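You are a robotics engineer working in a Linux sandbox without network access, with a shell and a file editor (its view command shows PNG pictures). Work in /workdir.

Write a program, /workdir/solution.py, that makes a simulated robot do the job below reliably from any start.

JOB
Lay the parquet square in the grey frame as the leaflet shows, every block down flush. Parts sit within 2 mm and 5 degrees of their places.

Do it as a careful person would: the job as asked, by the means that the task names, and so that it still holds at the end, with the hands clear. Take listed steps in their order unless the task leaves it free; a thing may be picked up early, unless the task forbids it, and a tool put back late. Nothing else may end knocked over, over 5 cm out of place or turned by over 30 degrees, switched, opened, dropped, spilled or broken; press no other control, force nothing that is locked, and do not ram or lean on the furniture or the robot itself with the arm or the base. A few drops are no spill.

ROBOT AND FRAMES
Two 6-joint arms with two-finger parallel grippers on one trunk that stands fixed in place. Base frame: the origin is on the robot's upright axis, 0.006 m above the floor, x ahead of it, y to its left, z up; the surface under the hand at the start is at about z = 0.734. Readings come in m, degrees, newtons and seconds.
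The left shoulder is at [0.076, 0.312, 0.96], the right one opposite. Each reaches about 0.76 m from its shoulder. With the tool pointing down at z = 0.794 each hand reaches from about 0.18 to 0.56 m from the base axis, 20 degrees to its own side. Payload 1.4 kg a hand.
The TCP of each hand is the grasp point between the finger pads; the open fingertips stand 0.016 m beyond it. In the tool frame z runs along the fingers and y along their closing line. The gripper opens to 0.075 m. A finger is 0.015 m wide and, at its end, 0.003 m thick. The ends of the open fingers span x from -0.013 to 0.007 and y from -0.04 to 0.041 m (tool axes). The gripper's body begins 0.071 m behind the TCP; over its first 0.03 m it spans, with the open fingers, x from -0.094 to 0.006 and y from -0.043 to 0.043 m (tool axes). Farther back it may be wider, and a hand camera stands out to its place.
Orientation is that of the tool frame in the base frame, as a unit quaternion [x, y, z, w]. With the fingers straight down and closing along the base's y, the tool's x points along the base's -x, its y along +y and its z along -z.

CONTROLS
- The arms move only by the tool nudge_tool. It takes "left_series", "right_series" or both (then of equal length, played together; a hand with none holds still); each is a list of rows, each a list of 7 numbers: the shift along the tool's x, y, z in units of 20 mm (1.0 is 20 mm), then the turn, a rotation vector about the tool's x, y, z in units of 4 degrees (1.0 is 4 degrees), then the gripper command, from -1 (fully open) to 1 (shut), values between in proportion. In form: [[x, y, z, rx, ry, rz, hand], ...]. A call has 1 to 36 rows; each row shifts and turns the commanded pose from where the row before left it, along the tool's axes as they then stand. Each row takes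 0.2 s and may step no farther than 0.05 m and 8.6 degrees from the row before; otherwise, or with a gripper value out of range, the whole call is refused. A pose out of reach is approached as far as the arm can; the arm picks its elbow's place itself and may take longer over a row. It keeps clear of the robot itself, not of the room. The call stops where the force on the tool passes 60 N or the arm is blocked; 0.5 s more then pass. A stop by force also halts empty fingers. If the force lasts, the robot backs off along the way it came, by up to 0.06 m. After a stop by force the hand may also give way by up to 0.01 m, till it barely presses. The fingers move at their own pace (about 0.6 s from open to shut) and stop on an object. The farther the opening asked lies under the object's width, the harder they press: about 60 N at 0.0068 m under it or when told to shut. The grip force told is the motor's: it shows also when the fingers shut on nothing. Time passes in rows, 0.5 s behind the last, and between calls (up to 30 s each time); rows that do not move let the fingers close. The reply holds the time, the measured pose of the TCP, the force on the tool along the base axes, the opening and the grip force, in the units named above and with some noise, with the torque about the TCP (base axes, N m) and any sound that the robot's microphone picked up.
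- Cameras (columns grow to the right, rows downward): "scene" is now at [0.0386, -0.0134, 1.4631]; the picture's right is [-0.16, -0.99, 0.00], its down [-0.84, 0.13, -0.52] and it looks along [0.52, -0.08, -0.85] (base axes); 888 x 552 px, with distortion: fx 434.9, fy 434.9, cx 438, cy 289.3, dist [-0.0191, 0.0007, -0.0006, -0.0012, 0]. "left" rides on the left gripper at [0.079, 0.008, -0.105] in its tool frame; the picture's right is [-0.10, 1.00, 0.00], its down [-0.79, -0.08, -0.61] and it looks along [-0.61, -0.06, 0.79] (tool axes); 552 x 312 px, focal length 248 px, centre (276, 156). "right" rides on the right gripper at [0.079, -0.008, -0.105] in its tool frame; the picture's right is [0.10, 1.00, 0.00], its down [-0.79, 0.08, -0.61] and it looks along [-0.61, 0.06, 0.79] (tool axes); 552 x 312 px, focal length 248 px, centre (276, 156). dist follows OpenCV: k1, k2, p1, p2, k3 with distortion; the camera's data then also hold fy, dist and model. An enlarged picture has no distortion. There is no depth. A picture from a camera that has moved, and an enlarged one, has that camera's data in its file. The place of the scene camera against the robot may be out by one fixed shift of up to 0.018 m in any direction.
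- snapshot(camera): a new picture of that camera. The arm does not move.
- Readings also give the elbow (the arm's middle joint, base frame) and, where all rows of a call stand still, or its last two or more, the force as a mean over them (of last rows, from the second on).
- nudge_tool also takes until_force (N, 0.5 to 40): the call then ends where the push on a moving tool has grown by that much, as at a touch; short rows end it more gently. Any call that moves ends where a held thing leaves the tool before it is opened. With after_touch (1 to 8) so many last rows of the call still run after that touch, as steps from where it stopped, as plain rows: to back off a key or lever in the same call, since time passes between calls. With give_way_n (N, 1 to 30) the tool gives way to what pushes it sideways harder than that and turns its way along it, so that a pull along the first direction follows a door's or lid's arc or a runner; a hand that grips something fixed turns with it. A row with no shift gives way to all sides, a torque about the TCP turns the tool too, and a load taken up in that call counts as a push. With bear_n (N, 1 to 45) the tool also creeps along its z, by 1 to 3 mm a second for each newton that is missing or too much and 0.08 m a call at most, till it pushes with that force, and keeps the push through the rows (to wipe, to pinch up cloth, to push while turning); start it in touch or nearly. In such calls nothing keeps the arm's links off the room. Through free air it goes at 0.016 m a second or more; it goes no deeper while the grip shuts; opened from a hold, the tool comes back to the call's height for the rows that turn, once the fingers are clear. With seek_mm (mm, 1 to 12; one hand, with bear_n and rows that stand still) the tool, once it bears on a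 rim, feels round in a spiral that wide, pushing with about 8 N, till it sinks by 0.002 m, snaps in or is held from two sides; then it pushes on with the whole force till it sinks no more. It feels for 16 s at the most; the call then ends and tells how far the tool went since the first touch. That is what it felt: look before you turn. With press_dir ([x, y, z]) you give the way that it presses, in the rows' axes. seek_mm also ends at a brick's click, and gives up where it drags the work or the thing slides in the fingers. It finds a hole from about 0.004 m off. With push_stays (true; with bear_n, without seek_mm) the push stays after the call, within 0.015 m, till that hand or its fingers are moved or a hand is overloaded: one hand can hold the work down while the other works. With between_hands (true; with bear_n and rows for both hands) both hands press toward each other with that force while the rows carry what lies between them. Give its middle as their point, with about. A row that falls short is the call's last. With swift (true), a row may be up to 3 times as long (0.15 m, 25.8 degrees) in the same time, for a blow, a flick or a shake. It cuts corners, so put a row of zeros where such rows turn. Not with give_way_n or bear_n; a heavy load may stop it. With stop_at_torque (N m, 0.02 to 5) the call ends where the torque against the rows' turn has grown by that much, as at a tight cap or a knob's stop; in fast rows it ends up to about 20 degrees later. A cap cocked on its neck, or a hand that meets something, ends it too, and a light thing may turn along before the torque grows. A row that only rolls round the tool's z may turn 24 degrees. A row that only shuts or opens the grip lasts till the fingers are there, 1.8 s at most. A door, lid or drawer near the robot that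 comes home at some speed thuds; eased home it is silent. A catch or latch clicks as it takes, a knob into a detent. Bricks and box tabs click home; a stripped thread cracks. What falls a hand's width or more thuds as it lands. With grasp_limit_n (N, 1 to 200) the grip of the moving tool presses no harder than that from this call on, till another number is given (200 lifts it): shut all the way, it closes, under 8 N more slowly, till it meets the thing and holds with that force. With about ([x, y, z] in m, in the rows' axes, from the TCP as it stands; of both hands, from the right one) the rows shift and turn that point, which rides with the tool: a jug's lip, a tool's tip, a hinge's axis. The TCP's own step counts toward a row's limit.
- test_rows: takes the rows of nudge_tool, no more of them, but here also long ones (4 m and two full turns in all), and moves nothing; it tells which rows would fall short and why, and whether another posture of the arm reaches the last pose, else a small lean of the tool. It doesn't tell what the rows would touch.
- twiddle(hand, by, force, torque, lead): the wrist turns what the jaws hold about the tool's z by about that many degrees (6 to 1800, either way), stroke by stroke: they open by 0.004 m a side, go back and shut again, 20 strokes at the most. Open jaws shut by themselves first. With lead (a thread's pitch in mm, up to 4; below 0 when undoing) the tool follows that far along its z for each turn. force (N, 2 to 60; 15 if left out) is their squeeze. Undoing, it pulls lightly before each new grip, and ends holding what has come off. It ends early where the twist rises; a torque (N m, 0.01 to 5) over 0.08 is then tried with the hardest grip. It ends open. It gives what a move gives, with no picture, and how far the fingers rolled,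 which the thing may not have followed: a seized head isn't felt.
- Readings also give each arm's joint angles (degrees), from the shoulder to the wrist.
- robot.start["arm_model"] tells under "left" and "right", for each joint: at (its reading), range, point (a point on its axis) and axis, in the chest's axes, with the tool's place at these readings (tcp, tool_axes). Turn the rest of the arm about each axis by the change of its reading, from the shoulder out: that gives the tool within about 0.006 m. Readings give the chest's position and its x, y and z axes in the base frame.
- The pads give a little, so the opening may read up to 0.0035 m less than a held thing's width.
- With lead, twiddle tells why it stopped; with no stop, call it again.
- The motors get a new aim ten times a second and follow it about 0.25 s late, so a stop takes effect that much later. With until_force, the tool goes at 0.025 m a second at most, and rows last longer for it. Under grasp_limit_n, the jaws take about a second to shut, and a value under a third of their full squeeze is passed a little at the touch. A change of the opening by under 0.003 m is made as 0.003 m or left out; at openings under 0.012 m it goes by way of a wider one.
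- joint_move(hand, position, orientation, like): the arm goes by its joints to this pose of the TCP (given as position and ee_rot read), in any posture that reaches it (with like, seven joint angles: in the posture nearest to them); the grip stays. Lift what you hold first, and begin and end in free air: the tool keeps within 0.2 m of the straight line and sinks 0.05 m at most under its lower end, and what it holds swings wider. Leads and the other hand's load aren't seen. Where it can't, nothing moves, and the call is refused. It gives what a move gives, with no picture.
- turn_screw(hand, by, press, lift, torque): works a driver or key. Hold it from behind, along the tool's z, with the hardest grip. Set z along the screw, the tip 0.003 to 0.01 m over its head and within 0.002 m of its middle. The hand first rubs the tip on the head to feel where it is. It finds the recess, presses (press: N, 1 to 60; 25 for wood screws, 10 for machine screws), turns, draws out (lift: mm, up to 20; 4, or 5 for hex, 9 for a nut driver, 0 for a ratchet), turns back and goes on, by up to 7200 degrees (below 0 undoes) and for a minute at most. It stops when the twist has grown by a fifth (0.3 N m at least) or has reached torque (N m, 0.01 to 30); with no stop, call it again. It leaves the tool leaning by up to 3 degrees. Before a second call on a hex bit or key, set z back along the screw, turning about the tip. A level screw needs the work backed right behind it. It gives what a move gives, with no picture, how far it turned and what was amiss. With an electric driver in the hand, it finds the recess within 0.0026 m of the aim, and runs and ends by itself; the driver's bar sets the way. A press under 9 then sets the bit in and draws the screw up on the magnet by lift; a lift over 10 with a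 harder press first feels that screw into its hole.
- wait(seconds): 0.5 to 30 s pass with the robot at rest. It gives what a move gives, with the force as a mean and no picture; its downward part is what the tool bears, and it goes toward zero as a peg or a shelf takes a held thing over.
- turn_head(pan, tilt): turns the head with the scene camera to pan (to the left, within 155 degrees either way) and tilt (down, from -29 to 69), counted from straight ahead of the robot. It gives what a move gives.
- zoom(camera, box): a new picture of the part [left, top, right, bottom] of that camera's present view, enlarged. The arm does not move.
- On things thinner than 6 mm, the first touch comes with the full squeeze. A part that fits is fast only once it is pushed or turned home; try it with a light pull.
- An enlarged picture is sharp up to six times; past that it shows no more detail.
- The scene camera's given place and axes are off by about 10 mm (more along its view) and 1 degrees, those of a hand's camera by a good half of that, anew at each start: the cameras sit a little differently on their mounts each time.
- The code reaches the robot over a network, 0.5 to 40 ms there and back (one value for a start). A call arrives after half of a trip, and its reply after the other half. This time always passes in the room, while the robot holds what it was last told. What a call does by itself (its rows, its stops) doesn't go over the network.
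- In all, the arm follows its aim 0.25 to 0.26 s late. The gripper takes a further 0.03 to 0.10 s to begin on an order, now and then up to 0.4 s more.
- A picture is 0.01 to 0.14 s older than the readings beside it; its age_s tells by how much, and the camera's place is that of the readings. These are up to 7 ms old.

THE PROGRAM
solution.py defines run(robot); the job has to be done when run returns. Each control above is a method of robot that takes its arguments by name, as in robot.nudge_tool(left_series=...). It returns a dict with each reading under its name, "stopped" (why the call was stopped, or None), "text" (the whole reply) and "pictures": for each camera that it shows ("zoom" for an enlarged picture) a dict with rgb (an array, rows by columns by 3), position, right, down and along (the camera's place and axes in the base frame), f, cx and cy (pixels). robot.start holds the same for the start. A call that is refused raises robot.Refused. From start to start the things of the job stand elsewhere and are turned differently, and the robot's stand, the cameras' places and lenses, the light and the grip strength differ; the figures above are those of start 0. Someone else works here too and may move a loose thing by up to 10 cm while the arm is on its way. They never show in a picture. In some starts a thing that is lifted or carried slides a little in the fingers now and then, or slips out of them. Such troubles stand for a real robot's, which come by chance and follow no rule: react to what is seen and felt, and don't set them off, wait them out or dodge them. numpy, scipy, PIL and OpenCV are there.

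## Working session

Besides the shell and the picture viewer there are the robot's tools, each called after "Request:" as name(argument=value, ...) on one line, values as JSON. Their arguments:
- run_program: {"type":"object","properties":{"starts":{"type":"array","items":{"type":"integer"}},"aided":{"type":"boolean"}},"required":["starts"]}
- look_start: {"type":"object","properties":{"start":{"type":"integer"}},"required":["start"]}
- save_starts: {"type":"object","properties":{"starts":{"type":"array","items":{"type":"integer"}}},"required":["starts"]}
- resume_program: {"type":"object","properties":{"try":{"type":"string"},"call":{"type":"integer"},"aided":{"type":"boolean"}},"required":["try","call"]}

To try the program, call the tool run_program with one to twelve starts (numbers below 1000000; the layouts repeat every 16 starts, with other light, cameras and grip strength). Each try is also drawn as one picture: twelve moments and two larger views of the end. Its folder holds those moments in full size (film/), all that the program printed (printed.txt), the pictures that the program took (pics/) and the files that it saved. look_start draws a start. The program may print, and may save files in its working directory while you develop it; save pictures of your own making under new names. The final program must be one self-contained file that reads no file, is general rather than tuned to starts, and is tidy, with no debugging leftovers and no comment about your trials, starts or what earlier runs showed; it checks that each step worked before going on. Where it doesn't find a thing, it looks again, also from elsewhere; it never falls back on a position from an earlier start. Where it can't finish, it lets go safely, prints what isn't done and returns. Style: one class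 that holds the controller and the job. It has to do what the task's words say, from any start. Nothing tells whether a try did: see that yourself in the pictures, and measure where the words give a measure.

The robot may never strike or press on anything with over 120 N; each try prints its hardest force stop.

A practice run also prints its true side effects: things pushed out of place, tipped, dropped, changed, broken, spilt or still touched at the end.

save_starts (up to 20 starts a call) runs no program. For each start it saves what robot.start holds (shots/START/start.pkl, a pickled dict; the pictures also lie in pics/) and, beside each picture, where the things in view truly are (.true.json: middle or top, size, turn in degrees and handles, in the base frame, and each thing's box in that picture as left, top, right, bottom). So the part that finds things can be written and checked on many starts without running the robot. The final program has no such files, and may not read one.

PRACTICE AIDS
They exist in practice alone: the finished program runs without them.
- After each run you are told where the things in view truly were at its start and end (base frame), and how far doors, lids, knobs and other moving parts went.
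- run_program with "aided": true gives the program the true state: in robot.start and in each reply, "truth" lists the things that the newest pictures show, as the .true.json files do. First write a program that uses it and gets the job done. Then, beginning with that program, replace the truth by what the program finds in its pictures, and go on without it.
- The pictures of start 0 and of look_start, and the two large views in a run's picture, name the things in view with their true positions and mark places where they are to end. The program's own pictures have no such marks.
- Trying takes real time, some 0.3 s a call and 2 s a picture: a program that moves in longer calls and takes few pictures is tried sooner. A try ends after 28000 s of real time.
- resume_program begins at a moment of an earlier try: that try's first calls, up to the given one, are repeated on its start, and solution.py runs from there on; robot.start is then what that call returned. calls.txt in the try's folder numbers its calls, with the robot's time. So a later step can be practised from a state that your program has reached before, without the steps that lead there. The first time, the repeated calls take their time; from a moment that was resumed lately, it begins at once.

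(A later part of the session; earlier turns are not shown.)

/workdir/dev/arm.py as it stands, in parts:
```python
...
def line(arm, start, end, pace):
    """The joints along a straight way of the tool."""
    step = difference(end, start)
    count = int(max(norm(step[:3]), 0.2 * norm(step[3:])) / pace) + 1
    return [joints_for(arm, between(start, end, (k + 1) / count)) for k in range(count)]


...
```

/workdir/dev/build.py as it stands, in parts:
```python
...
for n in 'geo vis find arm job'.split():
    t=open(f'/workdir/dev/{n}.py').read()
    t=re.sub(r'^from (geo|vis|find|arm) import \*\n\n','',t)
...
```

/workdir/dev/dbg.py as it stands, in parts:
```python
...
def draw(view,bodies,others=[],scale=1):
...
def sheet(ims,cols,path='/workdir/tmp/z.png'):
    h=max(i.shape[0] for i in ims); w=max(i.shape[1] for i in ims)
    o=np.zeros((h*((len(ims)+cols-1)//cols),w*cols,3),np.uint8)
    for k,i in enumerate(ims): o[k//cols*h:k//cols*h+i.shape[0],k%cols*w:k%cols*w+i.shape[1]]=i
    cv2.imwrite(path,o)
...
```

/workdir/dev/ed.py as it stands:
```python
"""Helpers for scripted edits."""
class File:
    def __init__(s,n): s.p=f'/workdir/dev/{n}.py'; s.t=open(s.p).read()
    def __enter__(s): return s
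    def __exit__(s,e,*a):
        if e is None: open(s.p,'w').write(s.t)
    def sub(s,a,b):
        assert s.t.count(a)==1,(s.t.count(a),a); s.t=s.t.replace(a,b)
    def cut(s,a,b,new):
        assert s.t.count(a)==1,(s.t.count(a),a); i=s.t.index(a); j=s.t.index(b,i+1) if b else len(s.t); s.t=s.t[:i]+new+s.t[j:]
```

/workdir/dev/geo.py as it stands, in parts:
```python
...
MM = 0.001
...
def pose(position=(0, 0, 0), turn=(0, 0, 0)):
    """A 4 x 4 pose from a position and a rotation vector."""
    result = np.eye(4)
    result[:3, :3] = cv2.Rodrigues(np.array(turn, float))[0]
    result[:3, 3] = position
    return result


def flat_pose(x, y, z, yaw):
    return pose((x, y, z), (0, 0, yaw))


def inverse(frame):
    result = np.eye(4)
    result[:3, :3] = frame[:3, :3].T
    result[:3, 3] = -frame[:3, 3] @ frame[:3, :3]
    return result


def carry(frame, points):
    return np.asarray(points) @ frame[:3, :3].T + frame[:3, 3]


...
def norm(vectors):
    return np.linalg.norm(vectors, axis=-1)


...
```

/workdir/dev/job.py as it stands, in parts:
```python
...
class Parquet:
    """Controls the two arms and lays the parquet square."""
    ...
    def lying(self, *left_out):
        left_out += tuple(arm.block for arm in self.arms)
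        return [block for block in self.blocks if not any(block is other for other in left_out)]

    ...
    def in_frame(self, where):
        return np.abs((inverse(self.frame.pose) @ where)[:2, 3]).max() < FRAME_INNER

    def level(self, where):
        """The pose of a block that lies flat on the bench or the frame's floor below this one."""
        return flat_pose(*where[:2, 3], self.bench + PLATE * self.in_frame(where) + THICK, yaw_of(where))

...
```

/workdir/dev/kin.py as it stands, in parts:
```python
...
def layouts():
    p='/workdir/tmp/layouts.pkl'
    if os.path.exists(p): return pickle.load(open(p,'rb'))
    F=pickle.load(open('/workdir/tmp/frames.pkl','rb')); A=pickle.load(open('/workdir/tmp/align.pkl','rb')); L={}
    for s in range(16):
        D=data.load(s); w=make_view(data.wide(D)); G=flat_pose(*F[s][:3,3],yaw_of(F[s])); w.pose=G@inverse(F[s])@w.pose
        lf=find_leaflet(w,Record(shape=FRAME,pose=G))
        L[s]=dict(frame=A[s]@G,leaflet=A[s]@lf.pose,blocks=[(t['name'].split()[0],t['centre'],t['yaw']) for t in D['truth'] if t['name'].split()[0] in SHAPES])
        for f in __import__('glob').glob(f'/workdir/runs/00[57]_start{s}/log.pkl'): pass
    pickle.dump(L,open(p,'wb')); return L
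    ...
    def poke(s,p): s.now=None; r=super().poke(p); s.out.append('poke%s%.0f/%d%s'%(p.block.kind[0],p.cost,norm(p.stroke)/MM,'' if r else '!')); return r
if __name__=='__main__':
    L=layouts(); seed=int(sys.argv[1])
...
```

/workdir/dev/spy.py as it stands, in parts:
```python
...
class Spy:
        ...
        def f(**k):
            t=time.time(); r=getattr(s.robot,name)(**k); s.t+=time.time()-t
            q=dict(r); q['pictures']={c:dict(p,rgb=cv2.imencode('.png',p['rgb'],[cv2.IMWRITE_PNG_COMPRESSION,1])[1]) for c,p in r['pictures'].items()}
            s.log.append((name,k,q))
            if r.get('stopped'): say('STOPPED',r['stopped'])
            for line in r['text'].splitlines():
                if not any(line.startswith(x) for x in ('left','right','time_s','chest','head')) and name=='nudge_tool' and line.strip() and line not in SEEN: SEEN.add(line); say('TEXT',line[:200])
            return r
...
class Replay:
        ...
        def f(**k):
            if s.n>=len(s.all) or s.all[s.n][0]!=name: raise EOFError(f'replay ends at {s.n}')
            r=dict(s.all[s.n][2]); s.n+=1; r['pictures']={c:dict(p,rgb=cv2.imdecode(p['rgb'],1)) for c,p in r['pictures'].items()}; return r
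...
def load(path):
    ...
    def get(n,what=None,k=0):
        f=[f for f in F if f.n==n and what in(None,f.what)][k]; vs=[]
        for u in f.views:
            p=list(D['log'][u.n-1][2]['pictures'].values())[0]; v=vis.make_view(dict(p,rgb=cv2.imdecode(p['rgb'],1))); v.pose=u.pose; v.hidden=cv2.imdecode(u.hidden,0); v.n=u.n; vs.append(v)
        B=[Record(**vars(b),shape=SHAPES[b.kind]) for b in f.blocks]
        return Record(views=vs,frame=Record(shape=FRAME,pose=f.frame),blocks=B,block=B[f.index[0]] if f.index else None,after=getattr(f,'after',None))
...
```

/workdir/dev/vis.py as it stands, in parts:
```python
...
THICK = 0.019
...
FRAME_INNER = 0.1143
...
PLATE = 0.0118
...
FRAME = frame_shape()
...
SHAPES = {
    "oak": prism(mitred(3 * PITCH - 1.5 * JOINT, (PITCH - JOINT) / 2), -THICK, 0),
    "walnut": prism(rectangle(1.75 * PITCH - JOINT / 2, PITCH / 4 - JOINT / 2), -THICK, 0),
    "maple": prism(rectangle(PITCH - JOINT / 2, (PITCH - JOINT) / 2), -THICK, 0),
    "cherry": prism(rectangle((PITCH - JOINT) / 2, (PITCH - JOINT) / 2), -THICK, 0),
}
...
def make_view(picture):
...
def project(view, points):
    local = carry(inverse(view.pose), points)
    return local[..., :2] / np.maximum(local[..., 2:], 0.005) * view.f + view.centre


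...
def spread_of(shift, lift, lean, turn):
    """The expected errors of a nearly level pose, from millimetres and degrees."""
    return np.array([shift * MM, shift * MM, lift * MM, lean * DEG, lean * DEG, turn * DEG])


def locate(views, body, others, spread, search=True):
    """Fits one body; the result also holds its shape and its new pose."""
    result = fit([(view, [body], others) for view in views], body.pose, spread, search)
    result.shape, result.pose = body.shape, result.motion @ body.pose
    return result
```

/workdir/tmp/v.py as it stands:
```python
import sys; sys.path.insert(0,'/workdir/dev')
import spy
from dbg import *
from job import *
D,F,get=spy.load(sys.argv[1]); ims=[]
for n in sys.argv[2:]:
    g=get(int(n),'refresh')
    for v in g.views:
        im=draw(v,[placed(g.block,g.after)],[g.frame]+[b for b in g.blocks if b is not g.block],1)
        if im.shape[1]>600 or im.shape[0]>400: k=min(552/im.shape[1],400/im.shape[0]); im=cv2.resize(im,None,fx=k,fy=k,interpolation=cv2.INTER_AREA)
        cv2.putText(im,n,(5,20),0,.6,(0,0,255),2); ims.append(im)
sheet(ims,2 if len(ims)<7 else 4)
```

```bash
cd /workdir && cat dev/dbg.py && cat > tmp/v2.py <<'EOF'
import sys; sys.path.insert(0,'/workdir/dev')
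import spy
from dbg import *
from job import *
ims=[]
for a in sys.argv[1:]:
    r,n=a.split(':'); D,F,get=spy.load('/workdir/runs/'+r)
    n=min((f.n for f in F if f.what=='refresh' and f.n>=int(n)))
    g=get(n,'refresh'); v=g.views[0]
    im=np.ascontiguousarray(v.image.astype(np.uint8)[...,::-1]); cv2.putText(im,a,(5,20),0,.6,(0,0,255),2); ims.append(im); print(n,im.shape,v.f)
sheet(ims,2)
EOF
python3 tmp/v2.py 018_start5:286 018_start7:236 018_start4:607 018_start7:250
```

```text
from vis import *
import pickle
np.set_printoptions(precision=2,suppress=True,linewidth=170)
def draw(view,bodies,others=[],scale=1):
    im=cv2.resize(np.clip(view.image,0,255).astype(np.uint8),None,fx=scale,fy=scale,interpolation=cv2.INTER_CUBIC if scale>1 else cv2.INTER_AREA)[...,::-1].copy()
    hid=cv2.resize(view.hidden,im.shape[1::-1],interpolation=0)>0
    im[hid]=(im[hid]*.8+np.array([60,0,0])).astype(np.uint8)
    if bodies:
        b=edge_bits(view,bodies,others,np.eye(4))
        for p,s in zip(b.pixel,b.stretch):
            a,c=[tuple(np.rint((((p+k*s*.6)+.5)*scale-.5)*16).astype(int)) for k in (-1,1)]
            cv2.line(im,a,c,(0,255,0),1,cv2.LINE_AA,4)
    return im
def sheet(ims,cols,path='/workdir/tmp/z.png'):
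    h=max(i.shape[0] for i in ims); w=max(i.shape[1] for i in ims)
    o=np.zeros((h*((len(ims)+cols-1)//cols),w*cols,3),np.uint8)
    for k,i in enumerate(ims): o[k//cols*h:k//cols*h+i.shape[0],k%cols*w:k%cols*w+i.shape[1]]=i
    cv2.imwrite(path,o)
def reading(r,h):
    T=pose(r[h+'_position']); T[:3,:3]=Rotation.from_quat(r[h+'_ee_rot']).as_matrix(); return T
def six(T): return np.r_[T[:3,3]/MM,turn_of(T)/DEG]
def sp(*a): return np.array(a)*[MM,MM,MM,DEG,DEG,DEG]
287 (549, 888, 3) 1738.6
241 (549, 888, 3) 1582.2
607 (549, 888, 3) 1957.7
250 (549, 888, 3) 2579.8
```

View /workdir/tmp/z.png

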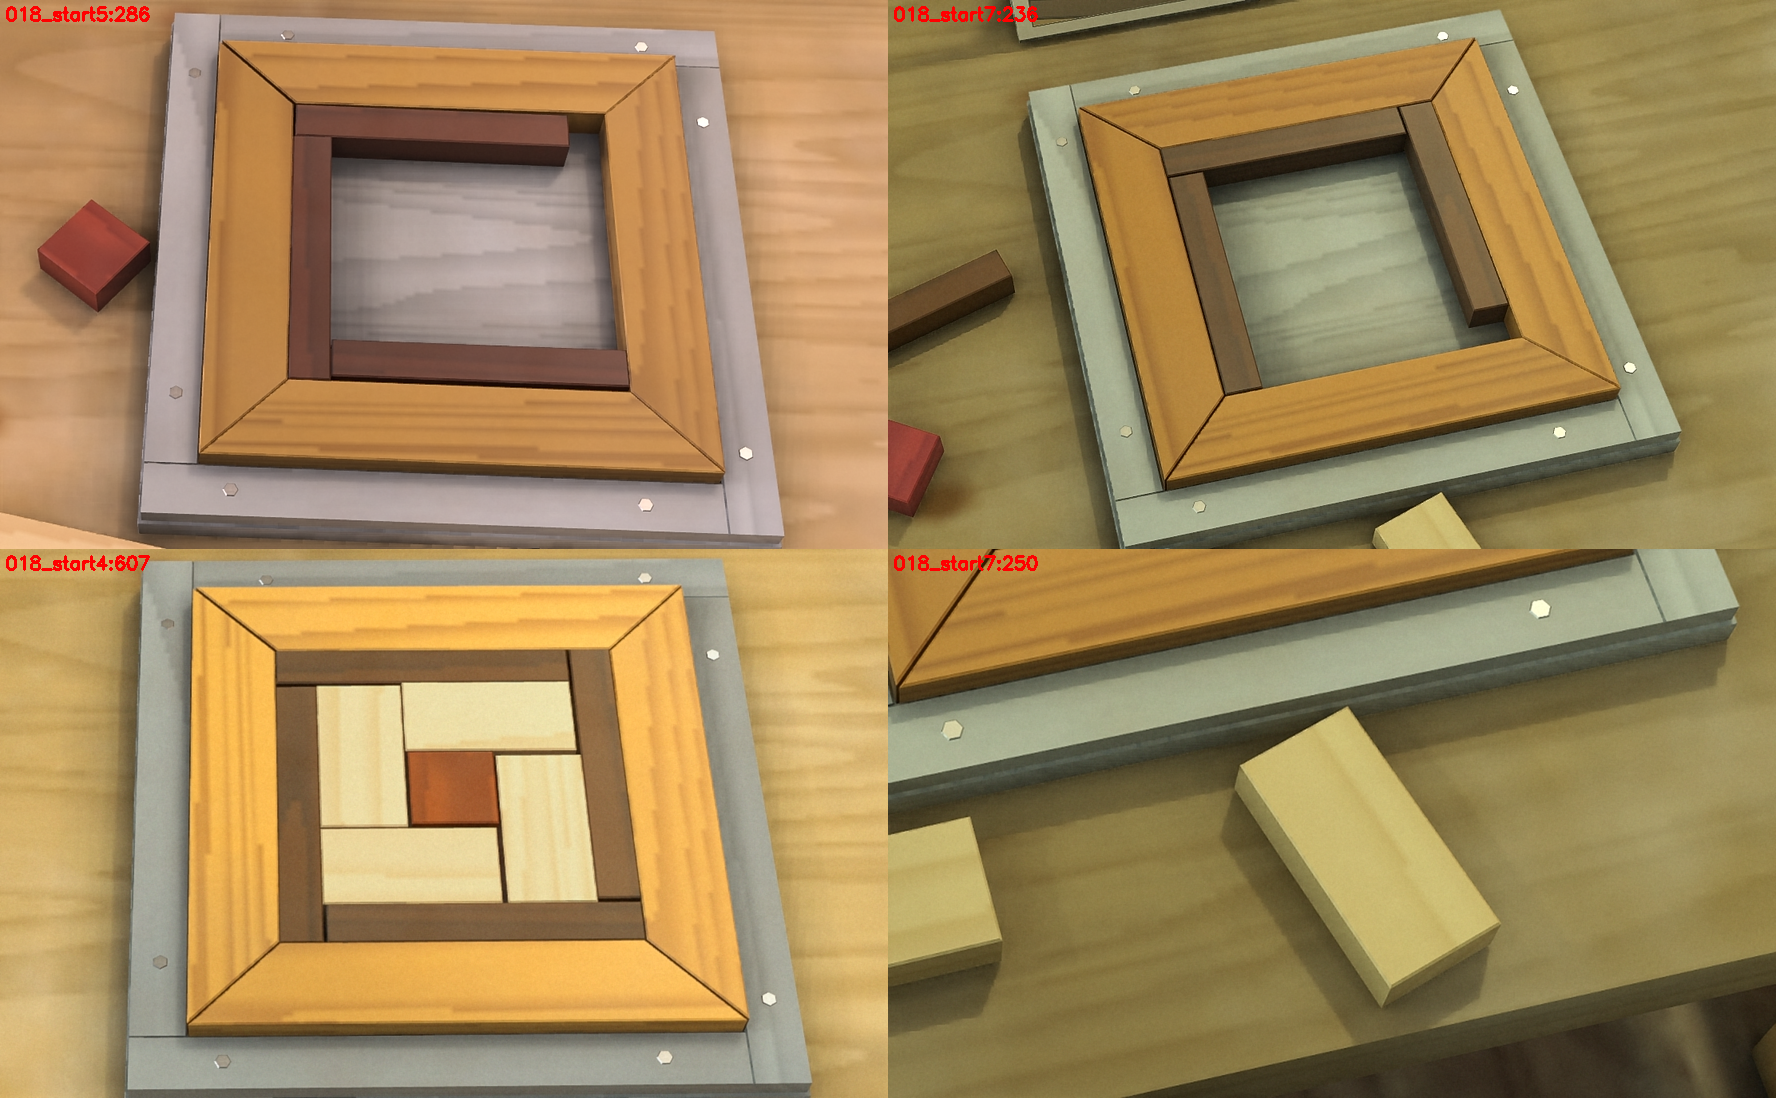

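```bash
cd /workdir && cat > tmp/rset.py <<'EOF'
"""Collects the surveys of the frame from logged runs."""
import sys,glob; sys.path.insert(0,'/workdir/dev')
import spy,pickle
from dbg import *
from job import *
out=[]
for r in sys.argv[1:]:
    D,F,get=spy.load(r); seen=set()
    for f in F:
        if f.what!='refresh' or len(f.views)!=1 or any(b.held for b in f.blocks) or f.views[0].n in seen: continue
        n=f.views[0].n; name,k,rep=D['log'][n-1]
        if name!='zoom' or not f.index or np.abs((inverse(f.frame)@f.blocks[f.index[0]].pose)[:2,3]).max()>FRAME_INNER: continue
        seen.add(n)
        out.append(Record(run=r[-8:],n=n,frame=f.frame,blocks=f.blocks,pic=list(rep['pictures'].values())[0],pose=f.views[0].pose,hidden=f.views[0].hidden,truth=rep.get('truth')))
    print(r,len(seen))
pickle.dump(out,open('/workdir/tmp/rset.pkl','wb'))
print(out[5].truth[:2])
EOF
python3 tmp/rset.py runs/016_* runs/018_*; ls -la tmp/rset.pkl
```

```text
runs/016_start1 30
runs/016_start12 23
runs/016_start9 23
runs/018_start10 24
runs/018_start4 46
runs/018_start5 15
runs/018_start6 23
runs/018_start7 14
runs/018_start8 24
[{'name': 'oak border', 'centre': [0.593, -0.221, 0.753], 'size': [0.227, 0.038, 0.019], 'yaw': 84.0, 'tilt': 0, 'foot_top_z': [0.744, 0.763]}, {'name': 'oak border', 'centre': [0.404, -0.2, 0.753], 'size': [0.227, 0.038, 0.019], 'yaw': -96.0, 'tilt': 0, 'foot_top_z': [0.744, 0.763]}]
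-rw-r--r-- 1 agent agent 153984323 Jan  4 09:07 tmp/rset.pkl
```

```bash
cd /workdir && cat > tmp/r1.py <<'EOF'
import sys; sys.path.insert(0,'/workdir/dev')
import pickle
from dbg import *
from job import *
R=pickle.load(open('tmp/rset.pkl','rb'))
for run in sorted({r.run for r in R}):
    rs=[r for r in R if r.run==run]
    zs=[t['centre'][2] for t in rs[-1].truth if t['name'].startswith('oak')]; z=np.median(zs)
    for r in rs:
        for t in r.truth:
            if t['name'].split()[0] in SHAPES and (t['tilt'] not in (0,) or (abs(t['centre'][2]-z)>.0011 and abs(t['centre'][2]-z+.012)>.0011)): print(run,r.n,t['name'],round((t['centre'][2]-z)*1000),t['tilt'],t['foot_top_z'])
EOF
python3 tmp/r1.py; python3 dev/brief.py runs/018_start4 | cut -c1-330 | head -52
```

```text
== runs/018_start4 => 
43 pick r oak@19,-279 c0 [2,180,12,0] L0.55 NO:oak0.42
45 ->   => NO:oak0.25/0.61/0.63 add_block oak <-29.8 -272.0 6.9 y-179.2 t0.0>
54 pick r oak@-30,-272 c0 [2,180,12,0] 
59 lay r c6 short0.084 (3.8 -80. 20.1) (-0.8 -82.4 25.7) (0.6 -83.1 3.5) | => o[0.6 -82.8 0. 0.]
74 poke r oak@12,-1 c2 [0.08 0. 0. ]  => o[0.6 0.8 0. -0.]
82 relay  | => 
98 pick l oak@-183,102 c0 [-5,0,23,0] 
103 lay l c1 (-0.6 1.5 27.2) (0.1 -1.5 24.9) (0.5 -0.5 6.3) (0.9 -0.7 22.8) (-0. 0.3 4.) | => o[0.2 0.2 0. 0.]
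125 pick r oak@-29,-338 c0 [-2,180,0,0] 
130 lay r c0 (1.8 0.2 23.7) (-0. 0.3 23.6) (-1. 0.5 6.7) (0. -0.1 24.1) (0.3 -0.5 4.6) | => o[0.6 -0.2 0. 0.2]
151 pick r oak@-90,-432 c0 [-5,180,-12,0] 
156 lay r c1 (-2.5 1. 22.7) (0. 0.2 24.1) (0.2 0. 7.) (0.4 0. 23.4) (0.3 0.2 6.2) | => o[0.1 -0.9 0. -0.2] o[1. 0.3 0. -0.]
178 poke r oak@-94,0 c2 [-0. -0. -0.]  => o[0.2 0.3 0. -0.]
186 pick l walnut@177,354 c0 [-24,0,33,0] 
191 lay l c8 short0.072 (22. -61.7 24.) (20.1 -61.5 22.8) (19. -62.3 13.7) | => w[19.2 -62.4 0. -0.1]
206 poke r walnut@-4,10 c2 [ 0.07 0. -0. ]  => w[-0.4 1.1 0. 0.]
214 pick l walnut@-5,393 c0 [-5,0,23,0] 
219 lay l c1 (0.2 2.1 27.8) (-0.9 0.9 22.9) (-1. -0.1 10.9) | => w[-0.1 0.3 0. -0.4]
234 pick r walnut@-33,164 c0 [22,180,23,0] 
239 lay r c1 (0.9 -1. 22.5) (-1.8 0.3 25.) (-0.2 -0.2 15.3) | => w[-0.5 -0.3 0. -0.1]
253 pick l walnut@144,311 c0 [22,180,23,0] 
258 lay l c1 (2.5 -0.6 25.) (-0.3 1.1 23.9) (-1. 0.1 16.6) (-1.6 -0. 24.6) (-0.8 0.5 10.8) | => w[-0.8 -0. 0. -0.1]
280 pick l maple@-122,504 c0 [-7,0,33,0] 
285 lay l c2 (1.7 3.6 29.) (0.2 -0.3 24.7) (0.4 -0.2 15.) (-0.9 0.2 24.2) (0.9 0.4 16.7) (0.3 -0.1 23.5) (1.1 0.8 16.7) (-0.1 -0.4 23.6) (0.7 0.8 16.4)
313 ->  
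313 put_away  NO:maple0.63 NO:maple0.57 -> put False | => 
327 pick l maple@49,510 c0 [-7,0,33,0] 
332 lay l c2 (-1.3 3.1 25.5) (0.8 1.4 24.8) (-0.3 -0.4 15.5) | => m[-0.8 1. -0. -0.1]
348 pick r maple@-184,-46 c0 [1,0,0,0] 
353 lay r c0 (-0.1 0.1 27.3) (0.1 0.2 23.2) (-0.2 0.5 12.3) | => m[-0.2 -1.8 -0. 0.6] w[-0.5 0.6 0. -0.2] w0.77/0.77[-0.5 0.8 -0. 0.1]
369 poke r maple@36,-19 c2 [0. 0. 0.]  => m[0.6 1.5 0. 0.]
377 pick l maple@-46,197 c0 [29,180,33,0] 
382 lay l c3 (1.5 -1.7 26.5) (-0.4 1.8 25.6) (0.5 0.2 12.4) | => m[-1. -4.6 0. -1.2]
397 poke r maple@-18,-33 c2 [ 0. -0.01 0. ]  => m[-1.7 1.2 0. 0.] w0.85/0.89[-0.9 0.3 0. -0.]
405 relay   => m0.30/1.00[-0.8 -6.8 0. -4.3]
413 pick r maple@-18,-31 c2 [20,180,0,0] 
418 lay r c0 (2.3 -0.1 25.3) (0.7 0.8 23.8) (-0.1 0.4 12.2) | => m[-0.8 -0. 0. -0.1] m[-0.8 0.8 -0. 0.] w[-0.8 -0.5 0. -0.5]
433 poke l walnut@-66,-10 c3 [-0. -0. -0.]  => w[-0.8 0.5 0. 0.]
441 pick l maple@-158,294 c0 [5,180,23,0] 
446 lay l c1 (0.4 0.3 30.7) (0.7 0.9 23.8) (0.3 0.9 12.7) | => m[0.6 0.1 0. -0.2] m[-0.1 0.9 0. 0.1]
462 pick l cherry@14,242 c0 [-7,0,33,0] 
467 lay l c2 (0.7 1.2 28.) (-1.1 -0.2 22.6) NO:cherry1.00 NO:cherry0.83 NO:cherry1.00
479 ->  
479 put_away  | => c0.57/0.57/0.93[-11.1 1.2 16.7 0.7]
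486 pick r cherry@-11,1 c0 [-2,0,12,0] NO:cherry0.60
489 ->   => c0.29/0.60/0.93[-12.3 1.5 18.5 0.7]
492 pick r cherry@-12,2 c0 [-2,0,12,0] NO:cherry0.55
495 ->   => c0.25/0.58/0.89[-12.1 1.4 18.2 0.6]
498 pick r cherry@-12,1 c0 [-2,0,12,0] NO:cherry0.50
501 ->   => c0.29/0.67/0.94[-12. 1.4 18. 0.7]
504 pick r cherry@-12,1 c0 [-2,0,12,0] NO:cherry0.60
```

```bash
cd /workdir && cat > tmp/r2.py <<'EOF'
import sys; sys.path.insert(0,'/workdir/dev')
import pickle,time
from dbg import *
from job import *
import vis
R=pickle.load(open('/workdir/tmp/rset.pkl','rb'))
def align(rs):
    T=np.eye(4); T[:2,3]=np.mean([t['centre'][:2] for t in rs[-1].truth if t['name'].startswith('oak')],0)-rs[-1].frame[:2,3]
    for lim in (.012,.004,.002):
        A=[];B=[]
        for r in rs:
            for b in r.blocks:
                if b.goal is None or b.doubted: continue
                c=carry(T,b.pose[:3,3])[:2]; t=min((np.array(t['centre'][:2]) for t in r.truth),key=lambda t:norm(t-c))
                if norm(t-c)<lim: A.append(b.pose[:2,3]);B.append(t)
        A=np.array(A);B=np.array(B);a=A-A.mean(0);b=B-B.mean(0); y=np.arctan2((a[:,0]*b[:,1]-a[:,1]*b[:,0]).sum(),(a*b).sum())
        T=flat_pose(0,0,0,y); T[:2,3]=B.mean(0)-T[:2,:2]@A.mean(0)
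    return inverse(T)
def cases(step=1):
    for run in sorted({r.run for r in R}):
        rs=[r for r in R if r.run==run]; T=align(rs); last=None
        for r in rs[::step]:
            key=[t['centre'] for t in r.truth]
            if key==last: continue
            last=key
            v=make_view(dict(r.pic,rgb=cv2.imdecode(r.pic['rgb'],1))); v.pose=r.pose; v.hidden=cv2.imdecode(r.hidden,0)
            j=Parquet.__new__(Parquet); j.arms=[]; j.frame=Record(shape=FRAME,pose=r.frame); j.bench=r.frame[2,3]-PLATE
            j.blocks=[Record(**vars(b),shape=SHAPES[b.kind]) for b in r.blocks]
            for b in j.blocks:
                ts=[carry(T,t['centre'])[:2] for t in r.truth if t['name'].startswith(b.kind)]
                b.true=min(ts,key=lambda t:norm(t-b.pose[:2,3])) if ts else None
                if j.in_frame(b.pose):
                    bad=abs(b.pose[2,3]-j.level(b.pose)[2,3])>.0005; b.pose=j.level(b.pose)
                    if bad: b.pose[:2,3]=b.true
            yield r,v,j
if __name__=='__main__':
    rows=[]; t0=time.time(); rnd=np.random.default_rng(0)
    for r,v,j in cases():
        for b in sorted(j.blocks,key=lambda b:not b.doubted):
            if not j.in_frame(b.pose): continue
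            o=[j.frame]+j.lying(b); f=locate([v],b,o,spread_of(1,.1,.05,1),b.doubted)
            if f.support<.85:
                g=locate([v],b,o,spread_of(6,.1,.05,5))
                if g.support-.05>f.support: f=g
            b.pose=f.pose; e=norm(f.pose[:2,3]-b.true)/MM
            rows.append((list(SHAPES).index(b.kind),f.support,e,b.doubted))
            if (f.support<.75 or e>1.6) and len(sys.argv)>1: print(r.run,r.n,b.kind,'%.2f n%d e%.1f'%(f.support,f.count,e),b.doubted)
    rows=np.array(rows)
    for k,n in enumerate(SHAPES):
        x=rows[rows[:,0]==k]; print(n,len(x),'sup',np.percentile(x[:,1],[0,1,5,50]),'err',np.percentile(x[:,2],[50,90,99,100]))
    print(time.time()-t0)
EOF
python3 tmp/r2.py v
```

```text
6_start1 535 cherry 0.77 n17 e1.9 True
8_start4 486 cherry 0.60 n18 e0.8 True
8_start4 569 cherry 0.68 n21 e0.5 True
8_start5 287 walnut 0.53 n24 e0.4 True
_start10 225 walnut 0.71 n30 e0.6 True
_start12 251 walnut 0.64 n29 e0.1 True
_start12 469 walnut 1.00 n45 e1.6 False
oak 653 sup [0.9  0.92 0.97 1.  ] err [0.43 0.71 0.97 1.15]
walnut 403 sup [0.53 0.77 0.87 1.  ] err [0.57 1.09 1.49 1.63]
maple 172 sup [0.88 0.94 0.98 1.  ] err [0.46 0.89 1.11 1.15]
cherry 8 sup [0.6  0.61 0.63 0.79] err [0.91 1.4  1.86 1.91]
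46.194461822509766
```

```bash
cd /workdir && cat > tmp/r3.py <<'EOF'
import sys; sys.path.insert(0,'/workdir/tmp')
import r2
from r2 import *
want={('8_start4',486):'cherry',('8_start5',287):'walnut',('6_start1',535):'cherry',('_start12',251):'walnut'}
ims=[]
for r,v,j in cases():
    if (r.run,r.n) in want:
        b=[b for b in j.blocks if b.doubted and b.kind==want[r.run,r.n]][0]; b.pose[:2,3]=b.true
        im=draw(v,[b],[j.frame]+j.lying(b),4); c=(project(v,b.pose[:3,3] if b.kind=='cherry' else carry(b.pose,(.05,0,0)))*4).astype(int)
        ims.append(im[c[1]-200:c[1]+200,c[0]-260:c[0]+260])
sheet(ims,2)
EOF
python3 tmp/r3.py
```

```text
(no output)
```

View /workdir/tmp/z.png

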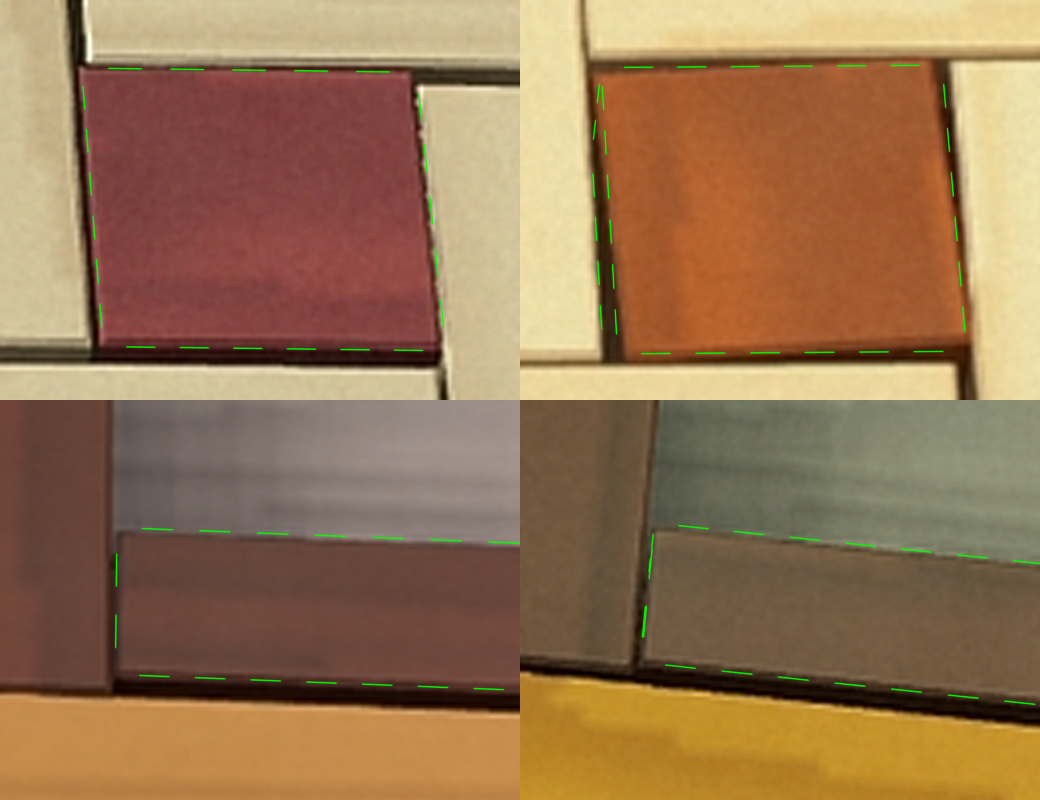

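```bash
cd /workdir && mkdir -p bak && cp dev/*.py bak/ && cd dev && python3 - <<'EOF'
from ed import File
with File('vis') as f:
    f.sub('''    return np.where(bits.joint[:, None], 1.5 * ndimage.gaussian_filter1d(contrast, 5, axis=1, mode="constant"), contrast)
''','''    import os
    mode, cap = os.environ.get("MODE", "0"), float(os.environ.get("CAP", 0.15))
    if mode == "0":
        return np.where(bits.joint[:, None], 1.5 * ndimage.gaussian_filter1d(contrast, 5, axis=1, mode="constant"), contrast)
    if mode == "1":
        return np.where(bits.joint[:, None], contrast / np.hypot(1, contrast / cap), contrast)
    if mode == "2":
        return contrast / np.hypot(1, contrast / cap)
    rising = slope.mean(axis=2) * (1 if mode == "3" else -1) > 0
    return np.where(bits.joint[:, None] & rising, contrast / np.hypot(1, contrast / cap), contrast)
''')
EOF
cd ..; for m in "1 0.15" "1 0.25" "3 0.12" "4 0.12"; do set -- $m; (MODE=$1 CAP=$2 python3 tmp/r2.py > tmp/o_$1_$2.txt) & [ $(jobs -r | wc -l) -ge 2 ] && wait; done; wait; tail tmp/o_*
```

```text
==> tmp/o_1_0.15.txt <==
oak 653 sup [0.9  0.92 0.96 1.  ] err [0.4  0.68 1.12 1.29]
walnut 403 sup [0.8  0.83 0.91 1.  ] err [0.57 1.15 1.51 1.57]
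maple 172 sup [0.95 0.97 1.   1.  ] err [0.4  0.67 1.27 2.44]
cherry 8 sup [1. 1. 1. 1.] err [0.49 0.72 0.78 0.78]
44.21233820915222

==> tmp/o_1_0.25.txt <==
oak 653 sup [0.9  0.92 0.96 1.  ] err [0.41 0.7  1.2  1.36]
walnut 403 sup [0.8  0.83 0.91 1.  ] err [0.56 1.16 1.51 1.57]
maple 172 sup [0.95 0.97 1.   1.  ] err [0.39 0.65 1.25 2.45]
cherry 8 sup [1. 1. 1. 1.] err [0.37 0.78 0.96 0.98]
44.4023072719574

==> tmp/o_3_0.12.txt <==
oak 653 sup [0.69 0.86 0.89 0.98] err [0.77 1.48 1.74 2.37]
walnut 403 sup [0.5  0.69 0.81 0.96] err [0.67 1.3  2.06 2.11]
maple 172 sup [0.5  0.51 0.8  0.96] err [0.8  1.86 2.71 3.12]
cherry 8 sup [0.75 0.75 0.77 0.86] err [1.26 1.95 2.08 2.09]
48.64194941520691

==> tmp/o_4_0.12.txt <==
oak 653 sup [0.86 0.92 0.97 1.  ] err [0.41 0.68 0.97 1.05]
walnut 403 sup [0.7  0.81 0.87 1.  ] err [0.56 1.11 1.56 1.62]
maple 172 sup [0.91 0.96 0.99 1.  ] err [0.37 0.62 0.73 0.88]
cherry 8 sup [0.93 0.94 0.96 1.  ] err [0.61 1.07 1.14 1.14]
45.96020269393921
```

```bash
cd /workdir && rm tmp/o_*; cd dev && python3 - <<'EOF'
from ed import File
with File('vis') as f:
    f.sub('''    rising = slope.mean(axis=2) * (1 if mode == "3" else -1) > 0
''','''    rising = slope.mean(axis=2) * (1 if mode == "3" else -1) > 0
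    if mode == "5":
        return contrast / np.hypot(1, contrast * bits.joint[:, None] / np.where(rising, cap, 2.5 * cap))
''')
EOF
cd ..; sed -i 's/rows.append((list(SHAPES).index(b.kind),f.support,e,b.doubted))/d=(f.pose[:2,3]-b.true)@f.pose[:2,:2]\/MM; rows.append((list(SHAPES).index(b.kind),f.support,e,b.doubted,*d))/; s/np.percentile(x\[:,2\],\[50,90,99,100\]))/np.percentile(x[:,2],[50,90,99,100]),x[:,4:].mean(0),x[:,4:].std(0))/; s/f.support<.75 or e>1.6/f.support<.83 or e>1.6/; s/e),b.doubted)$/e),b.doubted,[(k,int((f.edge==k).sum()),int(f.borne[f.edge==k].sum())) for k in range(12) if (~f.borne[f.edge==k]).any()])/' tmp/r2.py; for m in "4 0.12" "5 0.12" ; do set -- $m; (MODE=$1 CAP=$2 python3 tmp/r2.py v > tmp/o_$1_$2.txt) &  done; wait; tail -n 16 tmp/o_*
```

```text
==> tmp/o_4_0.12.txt <==
8_start8 240 walnut 0.82 n51 e0.0 False [(2, 18, 7)]
8_start8 248 walnut 0.82 n51 e0.0 False [(2, 18, 7)]
8_start8 297 walnut 0.70 n31 e1.0 False [(0, 18, 9), (6, 4, 0)]
8_start8 305 walnut 0.82 n36 e1.2 False [(0, 18, 13), (6, 4, 1)]
8_start8 332 walnut 0.82 n36 e1.1 False [(0, 18, 14), (6, 4, 0)]
8_start8 340 walnut 0.82 n36 e1.1 False [(0, 18, 14), (6, 4, 0)]
8_start8 414 walnut 1.00 n45 e1.6 False []
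_start10 372 walnut 0.81 n48 e1.0 False [(0, 18, 7)]
_start12 201 walnut 0.80 n47 e1.0 True [(2, 17, 5)]
_start12 357 walnut 0.80 n43 e0.9 False [(0, 18, 16), (6, 14, 5)]
_start12 469 walnut 1.00 n43 e1.6 False []
oak 653 sup [0.86 0.92 0.97 1.  ] err [0.41 0.68 0.97 1.05] [0.04 0.02] [0.36 0.31]
walnut 403 sup [0.7  0.81 0.87 1.  ] err [0.56 1.11 1.56 1.62] [ 0.15 -0.09] [0.48 0.48]
maple 172 sup [0.91 0.96 0.99 1.  ] err [0.37 0.62 0.73 0.88] [ 0.01 -0.08] [0.3  0.27]
cherry 8 sup [0.93 0.94 0.96 1.  ] err [0.61 1.07 1.14 1.14] [ 0.1  -0.11] [0.41 0.53]
46.249017000198364

==> tmp/o_5_0.12.txt <==
8_start8 170 walnut 0.82 n54 e0.6 True [(2, 18, 6)]
8_start8 186 walnut 0.80 n48 e0.2 True [(2, 18, 6)]
8_start8 214 walnut 0.82 n49 e0.1 False [(2, 18, 7)]
8_start8 240 walnut 0.82 n51 e0.0 False [(2, 18, 7)]
8_start8 248 walnut 0.82 n51 e0.0 False [(2, 18, 7)]
8_start8 414 walnut 1.00 n45 e1.6 False []
_start12 201 walnut 0.80 n47 e1.0 True [(2, 17, 5)]
_start12 357 walnut 0.80 n43 e1.0 False [(0, 18, 16), (6, 14, 5)]
_start12 432 walnut 1.00 n43 e1.6 False []
_start12 469 walnut 1.00 n43 e1.6 False []
oak 653 sup [0.9  0.92 0.97 1.  ] err [0.4  0.67 0.97 1.05] [0.03 0.02] [0.35 0.31]
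walnut 403 sup [0.8  0.82 0.9  1.  ] err [0.55 1.12 1.55 1.64] [ 0.13 -0.08] [0.5  0.48]
maple 172 sup [0.97 0.98 1.   1.  ] err [0.37 0.62 0.72 0.95] [-0.   -0.08] [0.31 0.27]
cherry 8 sup [1. 1. 1. 1.] err [0.58 1.14 1.15 1.16] [ 0.07 -0.11] [0.42 0.55]
46.22693705558777
```

```bash
cd /workdir/dev && python3 - <<'EOF'
from ed import File
with File('vis') as f:
    f.cut('    import os\n','\n\ndef edge_maps','''    ceiling = np.where(slope.mean(axis=2) > 0, 0.3, 0.12)
    return contrast / np.hypot(1, contrast * bits.joint[:, None] / ceiling)
''')
    f.sub('''    """The contrast across each bit of edge, at these offsets in pixels. The two sides of a joint count as one line."""''',
'''    """The contrast across each bit of edge, at these offsets in pixels. In a joint, the step from the dark gap up to the body counts most."""''')
    f.sub('plate.edges[4:8], inner.edges[:8]]','plate.edges[4:8], inner.edges[:8, ::-1]]')
EOF
cd ..; sed -n '/^ 467/,/^ 486/p' runs/018_start4/trace.txt | cut -c1-170; python3 tmp/v.py runs/018_start4 473 476 479 316
```

```text
 467   drive 2 miss [ 0.7 -0.2 -0.  -0.1 -0.  -0.3] F [ 0. -0.  3.] gap 36.4 
 467 lay {arm=left grasp=g[-7,0,33,0] slot=<0.0 0.0 19.0 y0.0 t0.0> short=0 cost=2.453}
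 467   travel left <-7.2 0.0 54.2 y180.0 t32.9>
 468     drive 27 miss [ 0.2  1.4  1.2 -0.1  0.1 -0.2] F [-0. -0.  1.] gap 36.4 
 469   look left sup 0.98 n272 [ 0.01 -0.09 -0.1  -0.06 -0.01  0.08]
 470   refresh cherry True 1.00 n7 moved [ 0.4 -0.1 -0.1 -0.  -0.2  0.1] slot[ 0.7  1.2 28.  -0.1 -0.1 -0.1]
 471   drive 12 miss [-1.1 -0.3 -1.4  0.2  0.  -0.1] F [-0. -0.  1.] gap 36.4 
 472   look left sup 0.97 n285 [-0.02  0.05 -0.   -0.02  0.01  0.03]
 473   refresh cherry True 1.00 n7 moved [ 0.  -0.   0.   0.  -0.1 -0. ] slot[-1.1 -0.2 22.6  0.2 -0.  -0.1]
 474   drive 14 miss [ 0.7 -0.   0.6  0.1 -0.4  0.2] F [-0. -1.  1.] gap 36.4 
 475   look left sup 0.98 n312 [ 0.07 -0.3   0.11 -0.06 -0.03 -0.01]
 476   refresh cherry False 1.00 n5 moved [0. 0. 0. 0. 0. 0.] slot[ 0.8 -0.3 12.2  0.1 -0.4  0.2]
 476   refresh cherry True 1.00 n6 moved [ 3.  -0.  12.5  0.3  8.2  0. ] slot[ 3.8 -0.3 24.7  0.3  7.8  0.2]
 477   drive 12 miss [ 0.6 -1.1  1.1 -0.4 -0.3  0.2] F [-0. -0.  1.] gap 36.4 
 478   look left sup 0.95 n311 [ 0.26  0.16  0.1   0.12 -0.1   0.01]
 479   refresh cherry False 0.83 n5 moved [0. 0. 0. 0. 0. 0.] slot[ 0.8 -0.9 25.2 -0.3 -0.4  0.2]
 479   refresh cherry False 1.00 n5 moved [0. 0. 0. 0. 0. 0.] slot[ 0.8 -0.9 25.2 -0.3 -0.4  0.2]
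 479 -> lay False
 479 put_away left
 480   drive 1 miss [-1.9 -2.4  1.2  0.2 -0.2 -0.2] F [-1.  2.  2.] gap 36.4 
 480   release left <-1.2 -3.2 41.8 y0.0 t0.6> 0.0497
 481     drive 2 miss [-1.3 -5.7  2.9 -0.4 -0.6 -0.2] F [-0.  0.  0.] gap 38.4 
 482     drive 2 miss [-0.8 -6.1  2.5 -0.6 -0.9 -0.3] F [ 1. -0.  1.] gap 49.4 
 483     drive 4 miss [-2.7 -3.5 -4.6  0.2 -0.4 -0.2] F [ 0.  1. -1.] gap 49.4 
 483 survey
 485   drive 48 miss [ 0.8 -0.6 -3.1 -0.  -0.3 -0.2] F [ 0. -1. -1.] gap 49.4 
 486   recheck cherry True 0.57/0.57/0.93 n26 moved [-10.    4.5  -6.    0.6  -3.7   0.7] slot[-11.1   1.2  16.7   0.6  -4.3   0.7]
```

View /workdir/tmp/z.png

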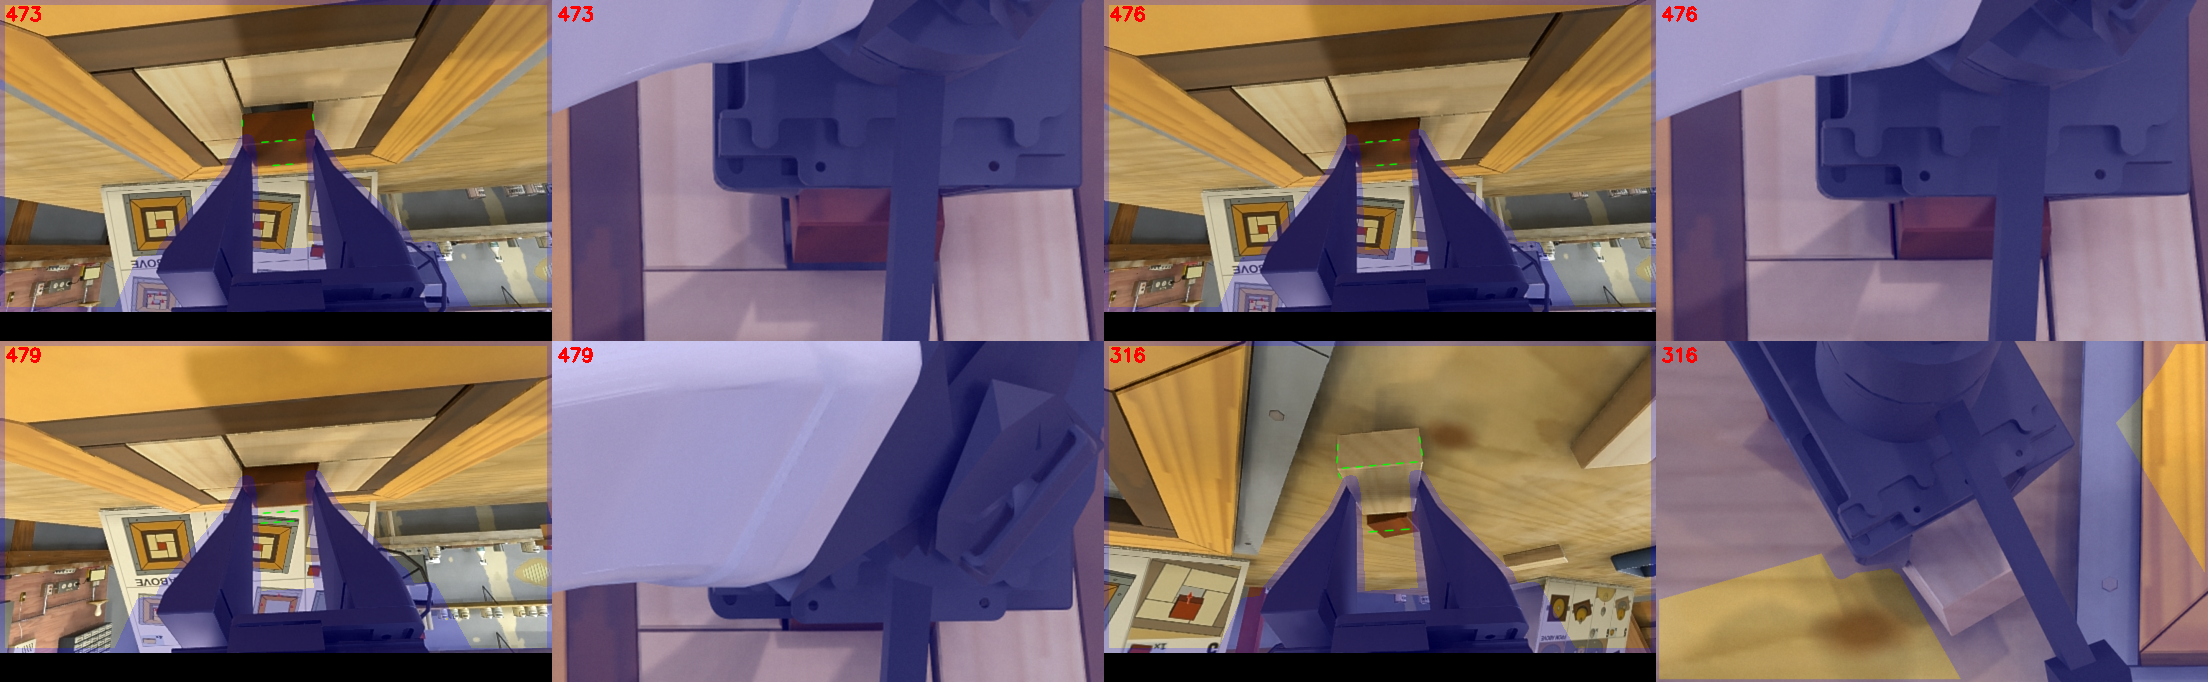

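```bash
cd /workdir/dev && python3 - <<'EOF'
from ed import File
with File('vis') as f:
    f.sub('hulls=[np.r_[walls, [(0, 0, 1, high - abs(chamfer)), (0, 0, -1, -low)]]])','hulls=[np.r_[walls, [(0, 0, 1, top[0, 2]), (0, 0, -1, -foot[0, 2])]]])')
EOF
cd ..; cat > tmp/h0.py <<'EOF'
"""Collects sequences of hold checks from logged runs."""
import sys; sys.path.insert(0,'/workdir/tmp')
import r2
from r2 import *
import spy
out=[]
AL={run:(align([r for r in R if r.run==run]),np.mean([t['foot_top_z'][0]+t['foot_top_z'][1]+t['centre'][2] for t in [r for r in R if r.run==run][-1].truth if t['name'].startswith('oak')])/3) for run in {r.run for r in R}}
del R[:]
for r in sys.argv[1:]:
    D,F,get=spy.load(r); T,z=AL[r[-8:]]; seq=None; T[2,3]=F[0].frame[2,3]+THICK/2-z
    for f in F:
        if f.what!='refresh': continue
        if not any(b.held for b in f.blocks): seq=None; continue
        if seq is None: seq=Record(run=r[-8:],checks=[],frame=f.frame); out.append(seq)
        if seq.checks and seq.checks[-1].n==f.n: seq.checks[-1].after=f.after; continue
        b=f.blocks[f.index[0]]; reps=[D['log'][u.n-1] for u in f.views]
        ts=[t for rep in reps for t in rep[2]['truth'] if t['name'].startswith(b.kind)]
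        t=min(ts,key=lambda t:norm(carry(T,t['centre'])-b.pose[:3,3]))
        seq.checks.append(Record(n=f.n,blocks=f.blocks,index=f.index[0],after=f.after,true=carry(T,t['centre']),tilt=t['tilt'],hand=reps[0][1]['camera'],
             gap=reps[0][2].get(reps[0][1]['camera']+'_finger_gap'),
             views=[Record(pic=list(rep[2]['pictures'].values())[0],pose=u.pose,hidden=u.hidden) for u,rep in zip(f.views,reps)]))
pickle.dump(out,open('/workdir/tmp/hset.pkl','wb')); print(len(out),sum(len(s.checks) for s in out))
EOF
python3 tmp/h0.py runs/016_* runs/018_*; cat > tmp/h1.py <<'EOF'
import sys; sys.path.insert(0,'/workdir/dev')
import pickle
from dbg import *
from job import *
H=pickle.load(open('/workdir/tmp/hset.pkl','rb'))
def err(P,c):
    d=(carry(P,(0,0,-THICK/2))-c.true)@P[:3,:3]/MM
    s=np.sign(carry(inverse(P),c.views[0].pose[:3,3])[0]-carry(inverse(P),carry(c.views[0].pose,(0,0,.1)))[0])
    return d*(s,s,1)
def elev(c): return np.arcsin(-c.views[0].pose[2,2])/DEG
def report(rows):
    rows=np.array(rows); rows=rows[norm(rows[:,3:6])<20]
    for name,m in [('check%d'%k,np.minimum(rows[:,0],4)==k) for k in range(5)]+[(n,rows[:,1]==k) for k,n in enumerate(SHAPES)]+[('elev<%d'%b,(rows[:,2]>=a)&(rows[:,2]<b)) for a,b in((0,25),(25,35),(35,60),(60,91))]:
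        x=rows[m,3:6]; print('%-8s %3d'%(name,len(x)),'mean',x.mean(0),'sd',x.std(0),'max',np.abs(x).max(0))
if __name__=='__main__':
    print('prior at first check'); x=np.array([err(s.checks[0].blocks[s.checks[0].index].pose,s.checks[0]) for s in H]); print(np.percentile(x,[2,16,50,84,98],axis=0).T)
    report([(k,list(SHAPES).index(c.blocks[c.index].kind),elev(c),*err(c.after,c)) for s in H for k,c in enumerate(s.checks)])
EOF
python3 tmp/h1.py
```

```text
127 431
prior at first check
[[-2.23 -0.82 -0.19  0.54  1.88]
 [-0.77 -0.42 -0.04  0.38  0.97]
 [-1.58 -0.56 -0.    0.7   4.9 ]]
check0   127 mean [-0.16 -0.05  0.13] sd [0.74 0.4  0.81] max [4.08 1.07 3.34]
check1   112 mean [-0.14 -0.05  0.01] sd [0.73 0.38 0.77] max [4.44 0.96 3.22]
check2   111 mean [-0.07 -0.05  0.32] sd [0.8  0.43 1.49] max [ 4.51  1.19 11.65]
check3    26 mean [-0.35  0.05  0.78] sd [1.18 0.44 2.41] max [ 3.84  0.91 11.9 ]
check4    55 mean [-0.56  0.03  0.74] sd [1.61 0.39 1.93] max [4.48 0.97 7.03]
oak      154 mean [-0.03 -0.06  0.23] sd [0.88 0.42 0.68] max [2.73 1.14 2.77]
walnut   138 mean [-0.66 -0.05 -0.14] sd [1.16 0.39 1.  ] max [4.51 1.05 3.34]
maple    109 mean [0.1  0.   0.74] sd [0.47 0.41 1.45] max [1.3  1.19 7.03]
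cherry    30 mean [0.03 0.03 0.57] sd [0.76 0.39 3.12] max [ 3.01  0.78 11.9 ]
elev<25   69 mean [-0.36  0.05  0.71] sd [0.68 0.4  2.2 ] max [ 2.13  1.14 11.9 ]
elev<35   87 mean [0.08 0.02 0.42] sd [0.85 0.41 1.48] max [2.68 1.04 7.03]
elev<60  213 mean [-0.25 -0.08  0.09] sd [1.05 0.39 0.96] max [4.51 1.19 4.29]
elev<91   62 mean [-0.22 -0.06  0.14] sd [0.94 0.43 0.77] max [3.01 0.91 2.51]
```

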